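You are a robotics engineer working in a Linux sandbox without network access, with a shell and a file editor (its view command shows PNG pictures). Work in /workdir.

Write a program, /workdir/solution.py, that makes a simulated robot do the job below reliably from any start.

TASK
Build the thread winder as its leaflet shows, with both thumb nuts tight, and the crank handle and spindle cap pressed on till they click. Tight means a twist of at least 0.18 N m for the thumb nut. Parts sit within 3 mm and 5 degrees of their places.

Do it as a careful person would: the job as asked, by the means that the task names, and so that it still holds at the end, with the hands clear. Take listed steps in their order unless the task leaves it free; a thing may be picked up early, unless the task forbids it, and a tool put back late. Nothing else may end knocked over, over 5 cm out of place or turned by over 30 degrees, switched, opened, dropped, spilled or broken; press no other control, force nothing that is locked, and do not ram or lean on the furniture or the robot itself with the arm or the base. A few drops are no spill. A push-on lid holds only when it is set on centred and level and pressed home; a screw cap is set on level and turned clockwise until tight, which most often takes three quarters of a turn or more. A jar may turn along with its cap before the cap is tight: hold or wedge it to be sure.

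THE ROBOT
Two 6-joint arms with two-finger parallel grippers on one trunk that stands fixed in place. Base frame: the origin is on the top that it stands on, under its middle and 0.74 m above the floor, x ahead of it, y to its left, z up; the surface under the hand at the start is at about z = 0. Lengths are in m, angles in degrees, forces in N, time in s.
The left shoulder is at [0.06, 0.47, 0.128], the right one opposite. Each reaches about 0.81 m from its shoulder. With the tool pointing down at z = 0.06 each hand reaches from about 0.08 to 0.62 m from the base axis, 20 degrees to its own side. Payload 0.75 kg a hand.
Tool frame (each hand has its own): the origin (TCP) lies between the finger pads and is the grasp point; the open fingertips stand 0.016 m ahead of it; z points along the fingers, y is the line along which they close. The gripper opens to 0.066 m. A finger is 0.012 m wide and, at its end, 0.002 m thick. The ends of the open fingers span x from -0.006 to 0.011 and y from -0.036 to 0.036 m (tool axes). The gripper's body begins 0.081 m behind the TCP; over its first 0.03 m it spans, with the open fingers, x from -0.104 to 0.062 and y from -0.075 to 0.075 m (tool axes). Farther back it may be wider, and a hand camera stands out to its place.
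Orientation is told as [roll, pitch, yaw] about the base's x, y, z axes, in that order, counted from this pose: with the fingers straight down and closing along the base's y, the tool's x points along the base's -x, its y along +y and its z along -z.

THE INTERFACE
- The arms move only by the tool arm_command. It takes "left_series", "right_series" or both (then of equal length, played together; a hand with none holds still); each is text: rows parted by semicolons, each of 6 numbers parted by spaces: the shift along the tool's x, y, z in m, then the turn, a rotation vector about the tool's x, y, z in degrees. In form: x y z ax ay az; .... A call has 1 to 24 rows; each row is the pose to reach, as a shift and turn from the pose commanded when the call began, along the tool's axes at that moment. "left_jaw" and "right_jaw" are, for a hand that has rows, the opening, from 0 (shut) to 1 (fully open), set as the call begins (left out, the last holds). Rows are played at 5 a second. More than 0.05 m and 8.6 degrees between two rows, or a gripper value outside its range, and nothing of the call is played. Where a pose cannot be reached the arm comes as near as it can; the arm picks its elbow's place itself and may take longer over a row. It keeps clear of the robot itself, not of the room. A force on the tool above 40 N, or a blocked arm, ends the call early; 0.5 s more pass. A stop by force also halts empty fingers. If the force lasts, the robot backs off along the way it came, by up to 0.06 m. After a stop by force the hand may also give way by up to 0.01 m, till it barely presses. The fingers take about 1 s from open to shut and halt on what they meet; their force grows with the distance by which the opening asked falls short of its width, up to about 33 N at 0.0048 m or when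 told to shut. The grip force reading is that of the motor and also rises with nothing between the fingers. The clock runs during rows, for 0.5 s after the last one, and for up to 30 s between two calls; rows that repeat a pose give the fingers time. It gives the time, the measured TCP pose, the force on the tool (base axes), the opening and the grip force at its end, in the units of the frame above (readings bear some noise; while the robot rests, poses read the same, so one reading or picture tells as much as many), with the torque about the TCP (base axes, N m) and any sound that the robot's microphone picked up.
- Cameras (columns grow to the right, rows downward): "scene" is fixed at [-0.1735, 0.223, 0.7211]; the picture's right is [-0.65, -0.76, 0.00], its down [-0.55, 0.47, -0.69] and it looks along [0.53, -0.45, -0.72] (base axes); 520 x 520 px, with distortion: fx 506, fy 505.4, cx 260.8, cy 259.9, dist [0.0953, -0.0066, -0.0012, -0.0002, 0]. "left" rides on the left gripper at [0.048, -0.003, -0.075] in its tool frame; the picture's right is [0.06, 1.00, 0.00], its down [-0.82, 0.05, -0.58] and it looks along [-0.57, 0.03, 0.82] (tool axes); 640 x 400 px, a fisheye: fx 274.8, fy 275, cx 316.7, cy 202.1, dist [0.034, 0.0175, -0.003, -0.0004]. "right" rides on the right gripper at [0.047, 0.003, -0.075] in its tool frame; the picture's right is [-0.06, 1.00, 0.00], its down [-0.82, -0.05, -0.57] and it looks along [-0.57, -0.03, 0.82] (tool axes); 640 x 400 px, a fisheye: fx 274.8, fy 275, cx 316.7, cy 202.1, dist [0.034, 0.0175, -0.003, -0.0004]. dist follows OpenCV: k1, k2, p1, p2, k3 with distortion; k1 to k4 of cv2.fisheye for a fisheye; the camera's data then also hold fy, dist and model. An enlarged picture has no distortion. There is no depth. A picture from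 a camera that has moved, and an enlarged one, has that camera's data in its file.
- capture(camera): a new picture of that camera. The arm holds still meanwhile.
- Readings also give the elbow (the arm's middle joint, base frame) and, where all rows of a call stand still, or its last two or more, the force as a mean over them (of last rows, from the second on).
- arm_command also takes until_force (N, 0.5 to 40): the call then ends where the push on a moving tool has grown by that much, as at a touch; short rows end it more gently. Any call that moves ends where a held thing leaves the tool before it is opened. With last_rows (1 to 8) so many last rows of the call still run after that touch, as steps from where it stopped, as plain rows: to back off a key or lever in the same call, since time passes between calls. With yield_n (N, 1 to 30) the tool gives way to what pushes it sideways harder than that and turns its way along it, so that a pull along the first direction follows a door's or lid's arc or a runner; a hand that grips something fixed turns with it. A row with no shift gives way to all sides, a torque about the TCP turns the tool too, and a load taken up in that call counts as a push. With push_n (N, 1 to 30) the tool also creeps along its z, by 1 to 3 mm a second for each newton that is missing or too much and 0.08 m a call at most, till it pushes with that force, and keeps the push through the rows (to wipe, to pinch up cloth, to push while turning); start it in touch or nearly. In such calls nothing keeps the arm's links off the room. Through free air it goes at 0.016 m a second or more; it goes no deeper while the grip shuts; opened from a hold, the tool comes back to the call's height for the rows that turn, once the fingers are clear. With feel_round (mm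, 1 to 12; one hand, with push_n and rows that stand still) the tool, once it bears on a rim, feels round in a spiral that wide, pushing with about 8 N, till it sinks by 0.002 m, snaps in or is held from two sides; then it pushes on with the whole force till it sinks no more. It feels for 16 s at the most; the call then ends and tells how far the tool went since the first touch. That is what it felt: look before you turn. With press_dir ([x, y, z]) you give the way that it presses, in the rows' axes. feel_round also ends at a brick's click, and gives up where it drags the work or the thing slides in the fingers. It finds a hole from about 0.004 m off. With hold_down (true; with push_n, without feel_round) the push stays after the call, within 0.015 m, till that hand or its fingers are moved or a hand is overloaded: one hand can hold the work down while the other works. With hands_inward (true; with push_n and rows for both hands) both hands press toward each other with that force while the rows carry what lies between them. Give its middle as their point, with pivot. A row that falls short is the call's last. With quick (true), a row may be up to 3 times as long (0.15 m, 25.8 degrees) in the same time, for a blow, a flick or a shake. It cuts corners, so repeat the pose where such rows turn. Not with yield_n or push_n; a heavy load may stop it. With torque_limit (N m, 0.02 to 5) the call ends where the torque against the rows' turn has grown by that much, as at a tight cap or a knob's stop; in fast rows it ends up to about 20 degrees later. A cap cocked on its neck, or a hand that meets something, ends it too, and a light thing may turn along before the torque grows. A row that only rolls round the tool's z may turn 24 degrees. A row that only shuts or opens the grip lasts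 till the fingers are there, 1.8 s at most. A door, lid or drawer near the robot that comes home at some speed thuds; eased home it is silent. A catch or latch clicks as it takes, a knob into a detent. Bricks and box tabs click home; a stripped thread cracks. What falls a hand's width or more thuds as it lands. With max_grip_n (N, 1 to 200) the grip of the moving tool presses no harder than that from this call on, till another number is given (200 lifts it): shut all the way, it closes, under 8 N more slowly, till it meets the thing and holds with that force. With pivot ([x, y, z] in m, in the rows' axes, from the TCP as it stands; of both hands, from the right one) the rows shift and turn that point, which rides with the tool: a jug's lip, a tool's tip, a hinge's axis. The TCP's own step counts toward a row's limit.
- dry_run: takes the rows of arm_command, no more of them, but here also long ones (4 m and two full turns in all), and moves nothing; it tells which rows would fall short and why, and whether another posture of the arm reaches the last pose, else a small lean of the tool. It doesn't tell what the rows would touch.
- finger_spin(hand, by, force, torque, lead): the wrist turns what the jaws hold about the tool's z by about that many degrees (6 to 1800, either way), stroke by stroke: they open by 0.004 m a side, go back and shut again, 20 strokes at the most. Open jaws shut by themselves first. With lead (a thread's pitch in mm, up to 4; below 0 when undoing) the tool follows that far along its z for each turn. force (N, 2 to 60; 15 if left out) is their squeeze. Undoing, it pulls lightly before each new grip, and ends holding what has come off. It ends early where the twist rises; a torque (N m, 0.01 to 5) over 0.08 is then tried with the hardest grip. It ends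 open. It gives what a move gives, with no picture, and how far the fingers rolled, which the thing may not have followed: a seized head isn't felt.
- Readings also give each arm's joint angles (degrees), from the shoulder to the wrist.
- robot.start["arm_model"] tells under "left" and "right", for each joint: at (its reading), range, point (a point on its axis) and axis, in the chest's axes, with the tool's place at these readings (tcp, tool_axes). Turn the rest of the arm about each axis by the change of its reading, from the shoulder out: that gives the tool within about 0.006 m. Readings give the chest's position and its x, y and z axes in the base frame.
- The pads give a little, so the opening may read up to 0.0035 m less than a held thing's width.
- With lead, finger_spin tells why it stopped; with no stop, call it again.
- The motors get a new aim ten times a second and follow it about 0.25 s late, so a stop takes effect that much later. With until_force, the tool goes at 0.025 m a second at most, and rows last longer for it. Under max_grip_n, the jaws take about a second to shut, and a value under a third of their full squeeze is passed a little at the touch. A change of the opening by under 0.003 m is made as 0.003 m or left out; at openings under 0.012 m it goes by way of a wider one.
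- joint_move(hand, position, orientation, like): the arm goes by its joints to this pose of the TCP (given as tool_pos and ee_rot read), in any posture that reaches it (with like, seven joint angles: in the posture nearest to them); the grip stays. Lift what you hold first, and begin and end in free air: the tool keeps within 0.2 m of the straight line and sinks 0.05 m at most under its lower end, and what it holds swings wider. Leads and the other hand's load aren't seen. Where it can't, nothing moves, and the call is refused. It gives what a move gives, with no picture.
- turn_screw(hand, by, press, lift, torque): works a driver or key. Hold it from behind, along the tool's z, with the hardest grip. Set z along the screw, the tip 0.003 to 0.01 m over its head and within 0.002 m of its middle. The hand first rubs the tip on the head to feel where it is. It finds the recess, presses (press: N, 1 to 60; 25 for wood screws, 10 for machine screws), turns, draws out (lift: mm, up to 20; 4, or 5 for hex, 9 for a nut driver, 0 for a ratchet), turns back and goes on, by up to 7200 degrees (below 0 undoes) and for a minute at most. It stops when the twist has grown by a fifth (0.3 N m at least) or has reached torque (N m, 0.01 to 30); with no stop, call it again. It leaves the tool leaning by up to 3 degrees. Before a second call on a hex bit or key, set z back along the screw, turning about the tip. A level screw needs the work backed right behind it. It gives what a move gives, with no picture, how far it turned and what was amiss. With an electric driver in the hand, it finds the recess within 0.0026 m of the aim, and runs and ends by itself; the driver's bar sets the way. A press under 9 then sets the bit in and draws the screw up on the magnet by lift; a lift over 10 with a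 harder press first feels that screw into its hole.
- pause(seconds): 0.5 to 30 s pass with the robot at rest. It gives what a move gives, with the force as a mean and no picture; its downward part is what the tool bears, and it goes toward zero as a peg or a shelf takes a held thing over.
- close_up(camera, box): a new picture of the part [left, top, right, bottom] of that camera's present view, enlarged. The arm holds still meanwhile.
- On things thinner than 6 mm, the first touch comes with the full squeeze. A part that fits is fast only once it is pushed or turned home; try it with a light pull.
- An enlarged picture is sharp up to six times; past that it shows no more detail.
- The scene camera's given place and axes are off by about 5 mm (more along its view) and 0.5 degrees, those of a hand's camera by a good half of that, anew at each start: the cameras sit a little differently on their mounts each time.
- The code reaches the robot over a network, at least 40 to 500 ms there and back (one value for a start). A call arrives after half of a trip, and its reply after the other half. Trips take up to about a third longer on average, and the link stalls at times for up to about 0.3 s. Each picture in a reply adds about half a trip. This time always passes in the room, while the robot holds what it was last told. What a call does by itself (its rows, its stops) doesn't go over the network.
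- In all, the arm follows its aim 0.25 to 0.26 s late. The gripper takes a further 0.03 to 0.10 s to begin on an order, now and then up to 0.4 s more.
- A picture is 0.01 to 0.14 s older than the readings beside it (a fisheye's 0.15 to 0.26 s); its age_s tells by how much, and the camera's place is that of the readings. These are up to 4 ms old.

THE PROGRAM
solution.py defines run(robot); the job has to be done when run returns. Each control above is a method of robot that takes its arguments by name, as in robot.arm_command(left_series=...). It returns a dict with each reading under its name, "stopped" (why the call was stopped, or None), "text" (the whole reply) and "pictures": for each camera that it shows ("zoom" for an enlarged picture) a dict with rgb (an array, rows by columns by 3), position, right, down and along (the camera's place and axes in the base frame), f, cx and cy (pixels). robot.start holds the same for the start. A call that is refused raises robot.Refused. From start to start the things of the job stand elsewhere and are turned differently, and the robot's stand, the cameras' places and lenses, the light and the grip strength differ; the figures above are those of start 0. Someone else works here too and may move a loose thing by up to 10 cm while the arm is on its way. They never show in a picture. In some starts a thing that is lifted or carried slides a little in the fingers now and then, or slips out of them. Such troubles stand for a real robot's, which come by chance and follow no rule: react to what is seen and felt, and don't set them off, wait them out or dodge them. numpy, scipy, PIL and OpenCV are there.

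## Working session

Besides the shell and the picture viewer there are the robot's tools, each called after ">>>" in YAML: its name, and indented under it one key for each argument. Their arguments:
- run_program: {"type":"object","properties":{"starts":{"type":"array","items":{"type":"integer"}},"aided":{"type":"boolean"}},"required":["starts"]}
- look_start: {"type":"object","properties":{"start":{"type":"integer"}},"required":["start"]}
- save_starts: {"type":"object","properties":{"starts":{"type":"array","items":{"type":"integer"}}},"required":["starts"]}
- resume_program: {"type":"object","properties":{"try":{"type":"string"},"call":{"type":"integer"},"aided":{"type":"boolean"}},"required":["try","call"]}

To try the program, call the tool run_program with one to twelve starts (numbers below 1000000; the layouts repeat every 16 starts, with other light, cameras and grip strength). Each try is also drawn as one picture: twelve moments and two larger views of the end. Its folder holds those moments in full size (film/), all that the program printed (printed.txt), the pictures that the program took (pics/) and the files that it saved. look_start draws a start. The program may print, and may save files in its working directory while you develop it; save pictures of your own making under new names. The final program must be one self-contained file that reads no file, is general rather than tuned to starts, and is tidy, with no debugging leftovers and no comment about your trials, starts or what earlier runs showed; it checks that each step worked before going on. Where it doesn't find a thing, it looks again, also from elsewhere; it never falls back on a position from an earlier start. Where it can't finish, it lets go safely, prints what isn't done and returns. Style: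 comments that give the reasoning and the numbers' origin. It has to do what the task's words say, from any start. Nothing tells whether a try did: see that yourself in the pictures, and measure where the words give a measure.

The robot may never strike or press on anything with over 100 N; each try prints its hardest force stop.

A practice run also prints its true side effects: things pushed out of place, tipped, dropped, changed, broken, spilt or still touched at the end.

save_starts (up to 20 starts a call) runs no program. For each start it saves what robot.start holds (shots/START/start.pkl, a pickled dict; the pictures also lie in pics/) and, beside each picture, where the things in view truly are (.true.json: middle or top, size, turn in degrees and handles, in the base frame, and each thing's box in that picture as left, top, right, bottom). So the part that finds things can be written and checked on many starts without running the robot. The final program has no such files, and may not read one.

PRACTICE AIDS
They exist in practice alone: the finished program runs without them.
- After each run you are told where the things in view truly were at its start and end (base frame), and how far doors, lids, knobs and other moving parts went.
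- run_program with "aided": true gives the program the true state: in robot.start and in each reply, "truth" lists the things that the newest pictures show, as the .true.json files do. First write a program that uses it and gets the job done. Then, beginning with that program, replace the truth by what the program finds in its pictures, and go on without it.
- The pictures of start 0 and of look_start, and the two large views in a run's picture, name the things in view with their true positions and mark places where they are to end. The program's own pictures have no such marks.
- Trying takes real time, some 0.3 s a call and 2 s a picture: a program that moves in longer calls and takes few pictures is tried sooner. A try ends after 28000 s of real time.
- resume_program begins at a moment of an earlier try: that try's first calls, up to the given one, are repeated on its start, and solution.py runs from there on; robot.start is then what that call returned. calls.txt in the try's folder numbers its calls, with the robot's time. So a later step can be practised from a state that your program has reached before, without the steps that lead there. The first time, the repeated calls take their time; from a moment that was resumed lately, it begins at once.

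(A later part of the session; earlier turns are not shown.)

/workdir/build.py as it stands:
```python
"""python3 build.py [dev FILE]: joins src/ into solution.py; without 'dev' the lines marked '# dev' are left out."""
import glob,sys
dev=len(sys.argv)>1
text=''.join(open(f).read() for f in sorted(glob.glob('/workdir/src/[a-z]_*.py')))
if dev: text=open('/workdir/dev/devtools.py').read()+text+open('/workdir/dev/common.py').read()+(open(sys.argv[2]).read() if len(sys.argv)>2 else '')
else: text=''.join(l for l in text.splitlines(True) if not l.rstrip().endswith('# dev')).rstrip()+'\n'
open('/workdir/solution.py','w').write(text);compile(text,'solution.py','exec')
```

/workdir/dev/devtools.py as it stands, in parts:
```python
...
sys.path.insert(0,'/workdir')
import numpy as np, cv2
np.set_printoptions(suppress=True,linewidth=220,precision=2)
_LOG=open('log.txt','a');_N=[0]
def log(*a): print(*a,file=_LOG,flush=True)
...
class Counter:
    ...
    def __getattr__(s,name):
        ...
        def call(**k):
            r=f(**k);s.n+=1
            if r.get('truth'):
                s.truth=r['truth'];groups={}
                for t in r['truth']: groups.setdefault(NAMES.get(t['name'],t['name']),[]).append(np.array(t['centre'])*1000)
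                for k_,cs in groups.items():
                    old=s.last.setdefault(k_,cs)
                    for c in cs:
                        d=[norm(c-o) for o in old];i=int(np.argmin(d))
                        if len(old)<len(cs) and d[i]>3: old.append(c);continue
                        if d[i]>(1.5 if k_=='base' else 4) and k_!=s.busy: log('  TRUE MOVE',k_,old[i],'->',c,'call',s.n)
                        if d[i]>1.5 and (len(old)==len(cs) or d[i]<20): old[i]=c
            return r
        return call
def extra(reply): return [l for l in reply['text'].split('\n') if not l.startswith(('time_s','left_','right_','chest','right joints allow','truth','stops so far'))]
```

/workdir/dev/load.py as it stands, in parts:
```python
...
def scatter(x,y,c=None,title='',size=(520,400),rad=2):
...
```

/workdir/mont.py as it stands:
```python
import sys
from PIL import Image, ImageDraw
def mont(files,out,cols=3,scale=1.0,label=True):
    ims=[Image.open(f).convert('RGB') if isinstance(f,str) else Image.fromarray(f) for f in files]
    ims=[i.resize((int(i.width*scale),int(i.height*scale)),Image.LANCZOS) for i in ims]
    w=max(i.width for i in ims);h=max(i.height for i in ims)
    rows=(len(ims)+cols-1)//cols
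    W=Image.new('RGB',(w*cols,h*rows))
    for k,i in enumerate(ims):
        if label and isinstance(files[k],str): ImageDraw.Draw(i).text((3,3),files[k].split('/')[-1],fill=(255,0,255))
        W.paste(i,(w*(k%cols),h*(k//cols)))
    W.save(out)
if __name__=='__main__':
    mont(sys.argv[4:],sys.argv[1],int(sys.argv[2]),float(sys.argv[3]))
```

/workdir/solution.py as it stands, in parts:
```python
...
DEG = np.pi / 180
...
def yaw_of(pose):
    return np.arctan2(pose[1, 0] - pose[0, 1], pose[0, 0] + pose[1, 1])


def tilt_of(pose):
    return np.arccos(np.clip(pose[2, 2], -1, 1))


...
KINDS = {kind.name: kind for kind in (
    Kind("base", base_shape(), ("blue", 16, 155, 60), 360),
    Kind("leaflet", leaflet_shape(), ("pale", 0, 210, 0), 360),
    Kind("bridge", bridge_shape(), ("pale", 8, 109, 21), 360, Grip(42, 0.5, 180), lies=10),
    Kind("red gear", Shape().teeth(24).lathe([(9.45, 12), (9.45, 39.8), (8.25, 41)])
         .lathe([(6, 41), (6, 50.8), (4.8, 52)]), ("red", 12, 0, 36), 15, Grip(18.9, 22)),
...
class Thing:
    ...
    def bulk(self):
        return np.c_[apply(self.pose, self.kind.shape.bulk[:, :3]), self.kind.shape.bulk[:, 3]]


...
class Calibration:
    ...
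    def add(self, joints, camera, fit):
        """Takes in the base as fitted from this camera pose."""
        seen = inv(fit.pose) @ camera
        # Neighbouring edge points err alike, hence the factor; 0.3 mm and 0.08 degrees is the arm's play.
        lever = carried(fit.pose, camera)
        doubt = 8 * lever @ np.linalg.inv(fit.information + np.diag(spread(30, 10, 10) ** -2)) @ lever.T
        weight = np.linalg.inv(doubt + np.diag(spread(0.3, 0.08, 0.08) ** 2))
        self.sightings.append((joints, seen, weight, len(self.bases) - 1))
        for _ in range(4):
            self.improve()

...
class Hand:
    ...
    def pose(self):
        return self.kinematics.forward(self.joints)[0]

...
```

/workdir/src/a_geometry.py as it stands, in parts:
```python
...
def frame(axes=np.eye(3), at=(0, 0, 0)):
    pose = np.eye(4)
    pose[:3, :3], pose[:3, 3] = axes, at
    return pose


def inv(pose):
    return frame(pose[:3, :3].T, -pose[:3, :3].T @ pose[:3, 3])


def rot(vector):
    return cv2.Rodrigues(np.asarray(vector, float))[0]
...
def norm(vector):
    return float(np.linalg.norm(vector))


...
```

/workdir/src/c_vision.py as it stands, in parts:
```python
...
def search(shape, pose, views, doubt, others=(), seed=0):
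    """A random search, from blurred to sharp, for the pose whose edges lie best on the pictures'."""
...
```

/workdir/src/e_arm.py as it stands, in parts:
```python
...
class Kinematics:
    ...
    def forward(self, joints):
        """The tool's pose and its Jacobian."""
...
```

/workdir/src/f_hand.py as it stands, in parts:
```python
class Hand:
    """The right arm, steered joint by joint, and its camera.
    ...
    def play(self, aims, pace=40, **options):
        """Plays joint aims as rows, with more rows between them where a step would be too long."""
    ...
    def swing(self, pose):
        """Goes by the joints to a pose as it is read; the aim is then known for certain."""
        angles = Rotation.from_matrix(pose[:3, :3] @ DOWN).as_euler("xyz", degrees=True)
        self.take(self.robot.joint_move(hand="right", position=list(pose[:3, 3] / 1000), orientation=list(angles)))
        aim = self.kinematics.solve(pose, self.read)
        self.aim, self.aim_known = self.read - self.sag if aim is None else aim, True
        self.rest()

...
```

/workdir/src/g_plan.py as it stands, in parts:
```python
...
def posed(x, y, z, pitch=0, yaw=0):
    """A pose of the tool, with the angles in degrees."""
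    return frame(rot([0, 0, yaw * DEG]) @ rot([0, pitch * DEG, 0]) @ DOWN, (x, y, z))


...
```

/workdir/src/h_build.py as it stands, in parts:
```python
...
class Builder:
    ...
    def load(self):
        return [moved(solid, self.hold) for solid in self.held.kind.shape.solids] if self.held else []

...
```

View /tmp/a.png

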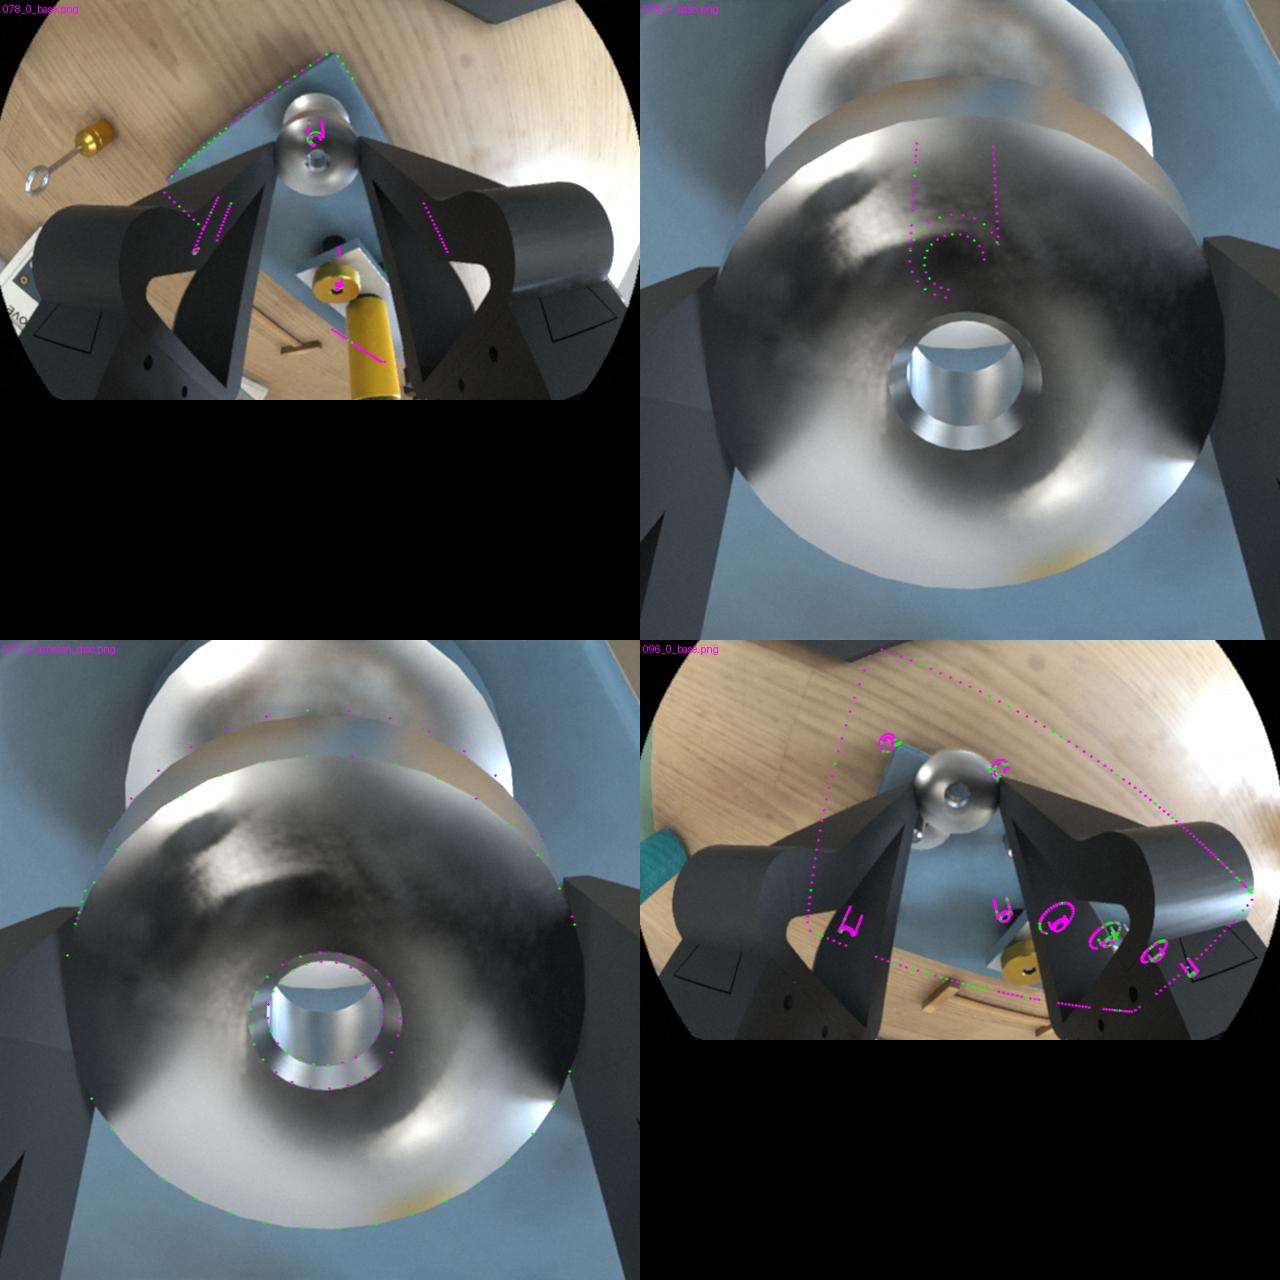

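```bash
cd /workdir; cat dev/load.py; grep -n -E "^ *85[0-4]" runs/040_start65/calls.txt | cut -c1-150; ls runs/040_start65/pics | tail -60 | tr '\n' ' ' | cut -c1-700
```

```text
# dev helper: executes the source parts into the caller's namespace
import glob,pickle,sys,time,json
sys.path.insert(0,'/workdir')
for _f in sorted(glob.glob('/workdir/src/[a-z]_*.py')): exec(compile(open(_f).read(),_f,'exec'))
from mont import mont
def log(*a): print(*a)
def snap(*a): pass
np.set_printoptions(suppress=True,linewidth=200,precision=2)
def draw(view,items,scale=1):
    img=cv2.resize(view.rgb,None,fx=scale,fy=scale,interpolation=cv2.INTER_CUBIC)
    for it in items:
        P,uv,n=outline(view,it[0],it[1],it[2] if len(it)>2 else ())
        if len(P)==0: continue
        d,c=nearest_edges(view,uv,n,2)
        for u,dd,cc in zip(uv,d,c):
            cv2.circle(img,tuple(int(v) for v in ((u+0.5)*scale-0.5)*16),12,(0,255,0) if abs(dd)<0.8 and cc>0.25 else (255,0,255),-1,cv2.LINE_AA,4)
    return img
NAMES={'winder base':'base','large red gear':'red gear','white gear':'white gear','green spindle gear':'green gear','bridge plate':'bridge','spacer sleeve':'sleeve','empty yellow core':'core','thread guide':'thread guide','tension disc':'tension disc','teal thread spool':'spool','thumb nut':'thumb nut','crank handle':'crank','spindle cap':'cap'}
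def true_things(truth):
    out=[]
    for t in truth:
        if t['name'] not in NAMES: continue
        k=NAMES[t['name']];T=flat(t['centre'][0]*1000,t['centre'][1]*1000,t['foot_top_z'][0]*1000,t['yaw']*DEG)
        if k=='crank': T=T@flat(18.6)
        out.append((k,T))
    return out
def vec(T): return untwist(T)*[1,1,1,1/DEG,1/DEG,1/DEG]
def scatter(x,y,c=None,title='',size=(520,400),rad=2):
    x,y=np.asarray(x,float),np.asarray(y,float);c=np.zeros(len(x)) if c is None else np.asarray(c,float)
    W,H=size;img=np.full((H,W,3),255,np.uint8)
    def ticks(a,b):
        s=10**np.floor(np.log10((b-a+1e-9)/4));s*=[k for k in (1,2,5,10) if (b-a)/(s*k)<9][0];return np.arange(np.ceil(a/s)*s,b+1e-9,s)
    X=lambda v:int(45+(v-x.min())/(np.ptp(x)+1e-9)*(W-60));Y=lambda v:int(H-25-(v-y.min())/(np.ptp(y)+1e-9)*(H-50))
    for t in ticks(x.min(),x.max()): cv2.line(img,(X(t),20),(X(t),H-20),(225,225,225));cv2.putText(img,'%g'%round(t,4),(X(t)-10,H-6),0,0.38,(0,0,0))
    for t in ticks(y.min(),y.max()): cv2.line(img,(40,Y(t)),(W,Y(t)),(225,225,225));cv2.putText(img,'%g'%round(t,4),(2,Y(t)+4),0,0.38,(0,0,0))
    col=cv2.applyColorMap(np.uint8(255*(c-c.min())/(np.ptp(c)+1e-9))[:,None],cv2.COLORMAP_JET)[:,0,::-1]
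    for a,b,k in zip(x,y,col): cv2.circle(img,(X(a),Y(b)),rad,tuple(int(v) for v in k),-1,cv2.LINE_AA)
    cv2.putText(img,title+' (blue %.3g..red %.3g)'%(c.min(),c.max()),(45,13),0,0.42,(0,0,0));return img
850:850 1689.2 s arm_command
851:851 1694.3 s arm_command
852:852 1694.8 s capture
853:853 1695.3 s close_up
854:854 1696.8 s pause
875_zoom.json 875_zoom.png 884_right.json 884_right.png 885_zoom.json 885_zoom.png 903_right.json 903_right.png 904_zoom.json 904_zoom.png 907_zoom.json 907_zoom.png 916_right.json 916_right.png 917_zoom.json 917_zoom.png 925_zoom.json 925_zoom.png 928_zoom.json 928_zoom.png 931_zoom.json 931_zoom.png 934_zoom.json 934_zoom.png 937_zoom.json 937_zoom.png 940_zoom.json 940_zoom.png 943_zoom.json 943_zoom.png 946_zoom.json 946_zoom.png 949_zoom.json 949_zoom.png 953_zoom.json 953_zoom.png 962_right.json 962_right.png 963_zoom.json 963_zoom.png 971_zoom.json 971_zoom.png 974_zoom.json 974_zoom.png 977_zoom.json 977_zoom.png 980_zoom.json 980_zoom.png 983_zoom.json 983_zoom.png 986_zoom.json 986
```

```bash
cd /workdir; cat > /tmp/t.py <<'E'
exec(open('/workdir/dev/load.py').read())
st=pickle.load(open('runs/040_start65/state12.pkl','rb'))
things=[Thing(KINDS[n],T,f) for n,T,f in st['things']]
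for t in things: print(t.kind.name,t.fitted,t.pose[:3,3],yaw_of(t.pose)/DEG, tilt_of(t.pose)/DEG)
base=things[0];print(base.bulk().shape)
E
python3 /tmp/t.py; ls runs/040_start65/pics | grep -E "^8[45]" | tr '\n' ' '; diff <(sed -n '/def screens/,/def shift_base/p' runs/040_start65/solution.py) <(sed -n '/def screens/,/def shift_base/p' src/h_build.py)
```

```text
base True [ 221.8  -217.19    0.8 ] -83.72900156339476 23.62094207791045
bridge True [ 217.65 -176.23   31.63] -83.67092432492713 23.61760914018408
red gear True [ 212.79 -132.92   16.88] -120.90665275526413 23.617547885710746
white gear True [ 219.6  -193.79   17.64] -128.6999175962467 23.620215227003587
green gear True [ 223.84 -237.53   17.89] -9.529293137254463 23.62780834639997
core True [ 223.57 -236.64   42.11] 51.27172820161304 23.621765901226503
crank True [ 212.69 -133.56   55.22] -82.74135487411218 23.61765889378106
thumb nut True [207.13 -78.72  39.53] -89.50549640690225 23.622264244307832
thumb nut True [ 228.58 -275.05   39.89] -74.36215951772479 23.620098589189787
sleeve True [206.85 -78.94  15.83] 36.27177600114782 23.618932654305723
sleeve True [ 228.69 -275.87   16.58] 21.272176976136187 23.619805655452065
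rest False [ 344.61 -191.02   10.2 ] -88.8965899823726 0.37466993242560304
leaflet False [ 489.43 -192.55    2.83] 0.26921713897972055 0.3301667359604437
spool False [ 340.7  -521.35    1.07] -9.111360740292238e-06 0.3408429424195345
cap True [ 223.67 -237.73  101.32] 51.268406807362844 23.618830122341105
thread guide False [ 325.87 -415.22    0.75] 125.14572413175858 0.04084178654858598
tension disc False [ 431.4  -284.85    0.36] -1.6667730742340705e-07 0.05003997361310997
tension disc True [ 199.28 -354.2    17.05] -38.734050955096045 23.639013903726553
(950, 4)
841_zoom.json 841_zoom.png 844_zoom.json 844_zoom.png 851_right.json 851_right.png 852_zoom.json 852_zoom.png 854_right.json 854_right.png 855_zoom.json 855_zoom.png 857_right.json 857_right.png 858_zoom.json 858_zoom.png 
```

```bash
cd /workdir; python3 - <<'E'
p='src/a_geometry.py';s=open(p).read()
s=s.replace('''def inv(pose):
    return frame(pose[:3, :3].T, -pose[:3, :3].T @ pose[:3, 3])


''','')
s=s.replace("import numpy as np\n","import numpy as np\nfrom numpy.linalg import inv\n")
open(p,'w').write(s)
import glob
for p in glob.glob('src/*.py'):
    s=open(p).read();s=s.replace('np.linalg.inv(','inv(');open(p,'w').write(s)
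p='dev/devtools.py';s=open(p).read()
a=s.index("                for k_,cs in groups.items():");b=s.index("            return r")
s=s[:a]+'''                for k_,cs in groups.items():
                    old=s.last.setdefault(k_,[]);free=list(range(len(old)));new=[]
                    for c in cs:
                        near=[i for i in free if norm(c-old[i])<(1.5 if k_=='base' else 4)]
                        if near: free.remove(near[0])
                        else: new.append(c)
                    for c in new:
                        if len(old)<(2 if k_ in('sleeve','thumb nut','tension disc') else 1): old.append(c);continue
                        if not free: continue
                        i=min(free,key=lambda i:norm(c-old[i]));free.remove(i)
                        if k_!=s.busy or (old[i][2]<25 and c[2]<old[i][2]+3 and norm(c-old[i])>8): log('  TRUE MOVE',k_,old[i].round(),'->',c.round(),'call',s.n)
                        old[i]=c
'''+s[b:]
open(p,'w').write(s)
E
grep -l -i -E "dither|wobble|shake|decay" runs/*/solution.py | head; for r in 005_start5 006_start5 007_start5 011_start5 012_start5 013_start5; do echo "--- $r"; sed -n '/^def run/,$p' runs/$r/solution.py | head -24 | cut -c1-190; done
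```

```text
runs/011_start2/solution.py
runs/011_start5/solution.py
runs/012_start5/solution.py
runs/013_start5/solution.py
--- 005_start5
def run(robot):
    print(os.getcwd(), os.cpu_count(), sys.version)
    print([k for k in robot.start])
    p=robot.start['pictures']['scene']
    for t in robot.start['truth']['things'] if isinstance(robot.start['truth'],dict) else robot.start['truth']:
        print(t)
    for X in [(0.238,-0.15,0.02),(0.238,-0.24,0.02),(0.238,-0.34,0.02),(0.231,0.021,0.02),(0.373,0.077,0.05),(0.371,-0.14,0.01),(0.371,-0.26,0.01),(0.186,-0.486,0.02),(0.353,-0.374,0.04),(0.
        u,v=proj(p,X)
        r=robot.close_up(camera='scene',box=[int(u-43),int(v-43),int(u+44),int(v+44)])
    print(r.keys())
--- 006_start5
def run(robot):
    a=Arm(robot,'right'); out=[]
    t=time.time()
    r=a.jm([0.25,-0.23,0.2],[0,0,0]); print(r['text'], r['pictures'].keys(),time.time()-t)
    t=time.time()
    r=a.go([0.25,-0.23,0.15]); print(r['text'], r['pictures'].keys(),time.time()-t)
    out.append(r)
    t=time.time()
    r=robot.capture(camera='right'); print(r['text'], r['pictures'].keys(),time.time()-t);out.append(r)
    r=a.go([0.25,-0.23,0.1]);out.append(r)
    r=robot.capture(camera='right');out.append(r)
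    t=time.time()
    r=robot.close_up(camera='right',box=[220,20,420,220]);print(r['text'],time.time()-t,{k:v for k,v in r['pictures']['zoom'].items() if k!='rgb'},r['pictures']['zoom']['rgb'].shape);out.app
    r=robot.close_up(camera='right',box=[160,0,480,200]);print(r['text'],{k:v for k,v in r['pictures']['zoom'].items() if k!='rgb'},r['pictures']['zoom']['rgb'].shape);out.append(r)
    r=a.go([0.25,-0.23,0.1],jaw=0,hold=6);out.append(r)
    r=robot.capture(camera='right');out.append(r)
    r=robot.close_up(camera='right',box=[260,100,380,200]);out.append(r)
    for d in [0.0005,0.001,0.0015,0.002,0.003,0.004,0.003,0.002,0.001,0,-0.001,-0.002]:
        a.go([0.25+d,-0.23,0.1])
    for d in [0.0005,0.001,0.0015,0.002,0.003,0.004,0.003,0.002,0.001,0,-0.001,-0.002]:
        a.go([0.25,-0.23+d,0.1])
    for d in [0.0005,0.001,0.0015,0.002,0.003,0.004,0.003,0.002,0.001,0,-0.001,-0.002]:
        a.go([0.25,-0.23,0.1+d])
    pickle.dump(out,open('out.pkl','wb'))
--- 007_start5
def run(robot):
    a=Arm(robot,'right'); out=[]
    p=robot.start['pictures']['scene']
    X=np.array([0.3,-0.3,0.2])
    al=p['along'];dn=p['down'];rt=p['right']
    X=p['position']+al*((0.16-p['position'][2])/al[2])
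    print(p['position'],al,X)
    for k,(x,jaw) in enumerate([(al,1),(al,0),(al,0.4),(rt,0.4),(-al,0.4)]):
        z=dn;y=np.cross(z,x);R=np.c_[x,y,z]
        try: a.jm(X+dn*0.04,R2rpy(R))
        except Exception as e: print(e);continue
        r=a.go(a.cp,jaw=jaw,hold=7)
        for w in (90,44):
            u,v=sproj(p,X-dn*(0.03 if w==90 else 0))
            z=robot.close_up(camera='scene',box=[int(u-w),int(v-w),int(u+w),int(v+w)])
            out.append((r,z))
    pickle.dump(out,open('out.pkl','wb'))
--- 011_start5
def run(robot):
    a=Arm(robot,'right');K=Kin(robot.start);D=[]
    l=Arm(robot,'left'); l.jm([0.3,0.5,0.3],[0,0,0]); a.jm([0.25,-0.22,0.2],[0,0,0])
    C=frame(a.cR,a.cp);q0=K.ik(C,joints_of(a.last))
    def send(tag,qs,**kw):
        nonlocal C
        rows=[inv(C)@K.fk(q) for q in qs]
        r=robot.arm_command(right_series='; '.join(' '.join('%.6f'%v for v in np.r_[T[:3,3],np.degrees(rotvec(T[:3,:3]))]) for T in rows),**kw)
        C=K.fk(qs[-1]);q=K.ik(frame(rpy2R(r['right_ee_rot']),r['right_tool_pos']),joints_of(r))
        D.append((tag,r['time_s'],qs[-1]-q0,q-q0,K.jac(q)[1].T@np.r_[r['right_contact_force'],r['right_torque']],r));return r
    for i in range(4): r=send('rest',[q0]*10)
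    print(r['text'],file=LOG)
    for k in list(range(1,13))+list(range(11,-13,-1))+list(range(-11,1)): send('stair',[q0+np.radians(0.15*k)])
    for i in range(6): send('creep',[q0]*10)
    rng=np.random.default_rng(0)
    for i in range(8):
        g=q0+np.radians(rng.normal(size=6)*1.5)
        send('jump',[g]*2);send('jump2',[g])
        send('dither',[g+np.radians(a_*(-1)**n) for n,a_ in enumerate(np.linspace(1.5,0,10))]);send('after',[g])
    for i in range(12):
        g=g+np.radians(2*(-1)**(i//2))
        send('big',[g])
        for _ in range(2): send('big2',[g])
    pickle.dump(D,open('out.pkl','wb'))
--- 012_start5
def run(robot):
    a=Arm(robot,'right');K=Kin(robot.start);D=[]
    l=Arm(robot,'left'); l.jm([0.3,0.5,0.3],[0,0,0]); a.jm([0.25,-0.22,0.2],[0,0,0])
    C=frame(a.cR,a.cp);q0=K.ik(C,joints_of(a.last))
    def send(tag,qs,**kw):
        nonlocal C
        rows=[inv(C)@K.fk(q) for q in qs]
        r=robot.arm_command(right_series='; '.join(' '.join('%.6f'%v for v in np.r_[T[:3,3],np.degrees(rotvec(T[:3,:3]))]) for T in rows),**kw)
        C=K.fk(qs[-1]);q=K.ik(frame(rpy2R(r['right_ee_rot']),r['right_tool_pos']),joints_of(r))
        D.append((tag,r['time_s'],qs[-1]-q0,q-q0,K.jac(q)[1].T@np.r_[r['right_contact_force'],r['right_torque']],r));return r
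    for i in range(4): r=send('rest',[q0]*10)
    print(r['text'],file=LOG)
    for k in list(range(1,13))+list(range(11,-13,-1))+list(range(-11,1)): send('stair',[q0+np.radians(0.15*k)])
    for i in range(6): send('creep',[q0]*10)
    rng=np.random.default_rng(0)
    for i in range(8):
        g=q0+np.radians(rng.normal(size=6)*0.9)
        send("jump",[g]*2,quick=True);send('jump2',[g])
        send('dither',[g+np.radians(a_*(-1)**n) for n,a_ in enumerate(np.linspace(1.0,0,10))]);send('after',[g])
    for i in range(12):
        g=g+np.radians(2*(-1)**(i//2))
        send('big',[g])
        for _ in range(2): send('big2',[g])
    pickle.dump(D,open('out.pkl','wb'))
--- 013_start5
def run(robot):
    a=Arm(robot,'right');K=Kin(robot.start);D=[]
    l=Arm(robot,'left'); l.jm([0.3,0.5,0.3],[0,0,0]); a.jm([0.235,-0.17,0.1],[0,0,-90])
    C=C0=frame(a.cR,a.cp);q0=K.ik(C,joints_of(a.last))
    def send(tag,qs,**kw):
        nonlocal C
        rows=[inv(C)@K.fk(q) for q in qs]
        r=robot.arm_command(right_series='; '.join(' '.join('%.6f'%v for v in np.r_[T[:3,3],np.degrees(rotvec(T[:3,:3]))]) for T in rows),**kw)
        C=K.fk(qs[-1]);robot.pause(seconds=0.5)
        D.append((tag,C,r,robot.capture(camera='right')['pictures']['right']));return r
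    rng=np.random.default_rng(0)
    def dither(g,amp,n): return [g+np.radians(a_*(-1)**k) for k,a_ in enumerate(np.linspace(amp,0,n))]
    for i in range(8): send('same',dither(q0,1.0,10))
    for i in range(16):
        g=K.ik(frame(p=rng.normal(size=3)*0.004)@C0,q0)
        send('dith',dither(g,1.0,10))
    for i in range(12):
        g=K.ik(frame(p=rng.normal(size=3)*0.004)@C0,q0)
        send('long',dither(g,0.9,22))
    for i in range(12):
        g=K.ik(frame(p=rng.normal(size=3)*0.004)@C0,q0)
        send('plain',[g,g])
    pickle.dump((robot.start,D),open('out.pkl','wb'))
```

```bash
cd /workdir; cat > /tmp/t.py <<'E'
exec(open('/workdir/dev/load.py').read())
import re
ims=[]
for r in ('040_start64','040_start65'):
    D=[];blk=[]
    for l in open(f'runs/{r}/log.txt'):
        m=re.match(r' +play (\d+) t ([\d.]+) F \[(.*?)\] gap ([\d.]+) off \[(.*?)\]',l)
        if m: blk.append([int(m[1]),float(m[2]),float(m[4])]+[float(v) for v in m[5].split()])
        elif l.startswith('    settle'):
            n=len(re.search(r'\[(.*?)\]',l)[1].split())
            D+=blk[-n+1:] if n>1 else [];blk=[]
    D=np.array(D);print(len(D),D[:,3:].std(0))
    for j in (1,3,5): ims.append(scatter(D[:,1],D[:,3+j],D[:,2],f'{r} joint {j}',size=(420,260)))
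cv2.imwrite('/tmp/a.png',np.vstack([np.hstack(ims[:3]),np.hstack(ims[3:])])[...,::-1])
E
rm -f /tmp/a.png; python3 /tmp/t.py
```

```text
135 [0.12 0.2  0.24 0.14 0.23 0.18]
93 [0.09 0.2  0.15 0.13 0.19 0.19]
```

View /tmp/a.png

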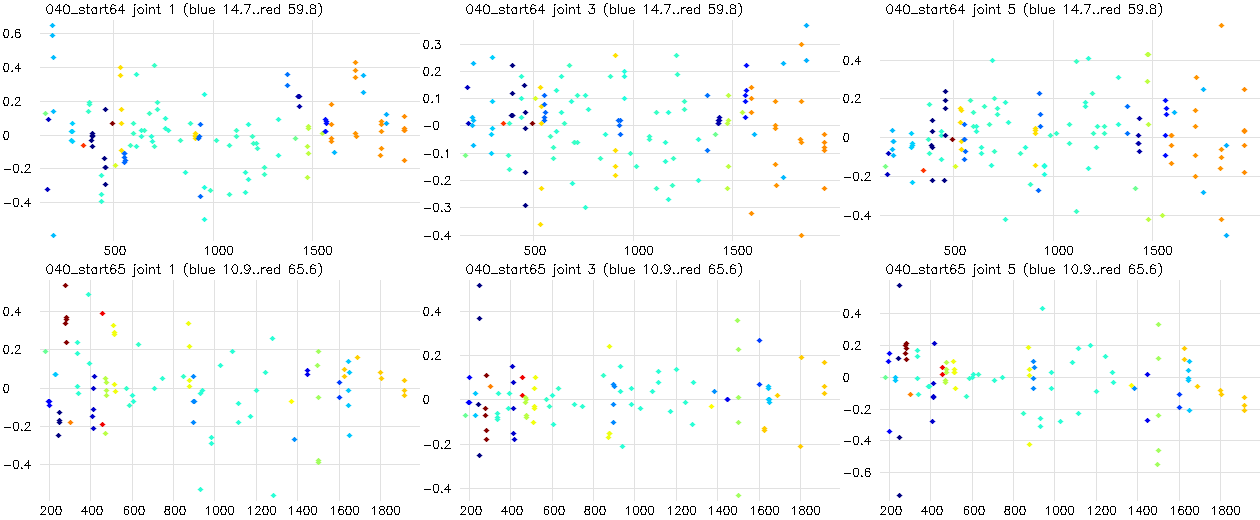

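```bash
cd /workdir; cat > dev/e1.py <<'E'
def run(robot):
    robot.joint_move(hand='left',position=[0.2,0.4,0.28],orientation=[0,0,0])
    h=Hand(robot);D=[];rng=np.random.default_rng(0)
    for ip,P in enumerate([(230,-200,170,0,-90),(240,-460,170,0,0),(430,-100,170,10,0)]):
        h.swing(posed(*P));q0=h.aim.copy();s=np.array([1,1,-1,1,1,-1.])*DEG
        def go(tag,aims,**k):
            h.play(aims,**k);D.append((ip,tag,np.array(aims)-q0,h.read-q0,h.kinematics.forward(h.read)[1]))
        for tag,amp,n,hold in (('r1.5x2',1.5,2,1),('r1.5x8',1.5,8,1),('r1.5x8h0',1.5,8,0),('r3x5',3,5,1)):
            for i in range(8):
                go(tag,[q0-s*amp]*3+list(np.linspace(q0-s*amp,q0,n+1)[1:])+[q0]*hold+[q0-s*h.slack/DEG])
        for j in (0,2,3,4):
            e=np.eye(6)[j]*DEG;mid=q0-s*h.slack/DEG
            for k in list(range(1,13))+list(range(11,-13,-1))+list(range(-11,1)):
                if ip==0: go('stair%d'%j,[mid+e*0.08*k])
    pickle.dump(D,open('out.pkl','wb'))
E
python3 build.py dev dev/e1.py
```

```text
(no output)
```

>>> run_program:
  starts: [64]
  aided: true

```text
start 64: the program ran to its end; ended at 446 s after 295 calls; force stops 0; side effects: none; picture: runs/041_start64/film.png
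truly, at the start (base frame, m): winder base middle [0.246, -0.223, 0.033], turned -101.0 degrees; large red gear middle [0.157, 0.03, 0.026], turned -95.0 degrees; white gear middle [0.327, 0.009, 0.006], turned -65.0 degrees; green spindle gear middle [0.442, 0.055, 0.05], turned -77.0 degrees; bridge plate middle [0.389, -0.218, 0.014], turned -87.0 degrees; spacer sleeve middle [0.363, -0.074, 0.009], turned -73.0 degrees; spacer sleeve middle [0.388, 0.004, 0.009], turned -67.0 degrees; empty yellow core middle [0.266, -0.422, 0.031], turned -99.0 degrees; thread guide middle [0.365, -0.382, 0.036], turned -119.0 degrees; tension disc middle [0.454, -0.262, 0.005], turned -91.0 degrees; tension disc middle [0.375, -0.466, 0.005], turned -123.0 degrees; teal thread spool middle [0.453, -0.486, 0.046], turned -101.0 degrees; thumb nut middle [0.411, -0.051, 0.007], turned 81.0 degrees; thumb nut middle [0.452, -0.197, 0.007], turned 90.0 degrees; crank handle middle [0.218, -0.508, 0.019], turned -63.0 degrees; spindle cap middle [0.197, -0.446, 0.008], turned 109.0 degrees
truly, at the end (base frame, m): winder base middle [0.246, -0.223, 0.033], turned -101.0 degrees; large red gear middle [0.157, 0.03, 0.026], turned -95.0 degrees; white gear middle [0.327, 0.009, 0.006], turned -65.0 degrees; green spindle gear middle [0.442, 0.055, 0.05], turned -77.0 degrees; bridge plate middle [0.389, -0.218, 0.014], turned -87.0 degrees; spacer sleeve middle [0.363, -0.074, 0.009], turned -73.0 degrees; spacer sleeve middle [0.388, 0.004, 0.009], turned -67.0 degrees; empty yellow core middle [0.266, -0.422, 0.031], turned -99.0 degrees; thread guide middle [0.365, -0.382, 0.036], turned -119.0 degrees; tension disc middle [0.454, -0.262, 0.005], turned -91.0 degrees;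 tension disc middle [0.375, -0.466, 0.005], turned -123.0 degrees; teal thread spool middle [0.453, -0.486, 0.046], turned -101.0 degrees; thumb nut middle [0.411, -0.051, 0.007], turned 81.0 degrees; thumb nut middle [0.452, -0.197, 0.007], turned 90.0 degrees; crank handle middle [0.218, -0.508, 0.019], turned -63.0 degrees; spindle cap middle [0.197, -0.446, 0.008], turned 109.0 degrees
```

```bash
cd /workdir; cat > /tmp/t.py <<'E'
exec(open('/workdir/dev/load.py').read())
D=pickle.load(open('runs/041_start64/out.pkl','rb'))
for ip in range(3):
    for tag in ('r1.5x2','r1.5x8','r1.5x8h0','r3x5'):
        d=[x for x in D if x[0]==ip and x[1]==tag];Q=np.array([x[3] for x in d]);P=Q@d[0][4][:3].T
        print(ip,tag,'mean',Q.mean(0)/DEG,'sd',Q.std(0)/DEG,'xyz sd',P.std(0))
ims=[]
for j in (0,2,3,4):
    d=[x for x in D if x[1]=='stair%d'%j]
    ims.append(scatter([x[2][-1][j]/DEG for x in d],[x[3][j]/DEG for x in d],np.arange(len(d)),'stair %d'%j,size=(320,300)))
    print(j,'others sd of change',np.diff(np.array([x[3] for x in d]),axis=0).std(0)/DEG)
cv2.imwrite('/tmp/a.png',np.hstack(ims)[...,::-1])
E
rm -f /tmp/a.png; python3 /tmp/t.py
```

```text
0 r1.5x2 mean [-0.38  0.2   1.12 -0.1  -0.25  0.11] sd [0.13 0.16 0.23 0.09 0.2  0.12] xyz sd [0.75 0.68 0.57]
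0 r1.5x8 mean [-0.36  0.24  1.05 -0.11 -0.19  0.12] sd [0.11 0.15 0.18 0.15 0.15 0.21] xyz sd [0.32 0.65 0.49]
0 r1.5x8h0 mean [-0.37  0.17  1.04 -0.15 -0.11  0.19] sd [0.11 0.14 0.18 0.07 0.15 0.19] xyz sd [0.6  0.63 0.49]
0 r3x5 mean [-0.46  0.21  1.08 -0.03 -0.19  0.07] sd [0.07 0.11 0.17 0.07 0.14 0.12] xyz sd [0.44 0.57 0.91]
1 r1.5x2 mean [-0.41  0.09  1.07 -0.16 -0.15  0.15] sd [0.22 0.17 0.1  0.07 0.11 0.24] xyz sd [0.47 0.83 0.57]
1 r1.5x8 mean [-0.45 -0.06  1.09 -0.04 -0.1  -0.01] sd [0.2  0.08 0.08 0.06 0.11 0.22] xyz sd [0.35 0.66 0.49]
1 r1.5x8h0 mean [-0.46 -0.07  1.17 -0.08 -0.1   0.04] sd [0.13 0.09 0.06 0.07 0.11 0.17] xyz sd [0.36 0.44 0.35]
1 r3x5 mean [-0.28  0.04  1.1  -0.16 -0.13  0.12] sd [0.18 0.15 0.07 0.09 0.11 0.26] xyz sd [0.42 0.41 0.31]
2 r1.5x2 mean [-0.17  0.98  0.67 -0.2  -0.04  0.26] sd [0.09 0.38 0.71 0.05 0.43 0.14] xyz sd [0.49 1.03 2.38]
2 r1.5x8 mean [-0.26  0.95  0.32 -0.16  0.25  0.22] sd [0.06 0.29 0.6  0.08 0.46 0.05] xyz sd [0.81 0.7  3.68]
2 r1.5x8h0 mean [-0.28  0.79  0.6  -0.26 -0.07  0.24] sd [0.06 0.32 0.63 0.06 0.47 0.08] xyz sd [0.42 0.47 2.09]
2 r3x5 mean [-0.24  0.62  1.01 -0.2  -0.18  0.17] sd [0.06 0.36 0.77 0.07 0.49 0.15] xyz sd [0.67 0.66 3.43]
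0 others sd of change [0.09 0.02 0.03 0.03 0.06 0.06]
2 others sd of change [0.04 0.03 0.09 0.05 0.1  0.05]
3 others sd of change [0.01 0.03 0.03 0.14 0.08 0.04]
4 others sd of change [0.02 0.02 0.03 0.05 0.19 0.04]
```

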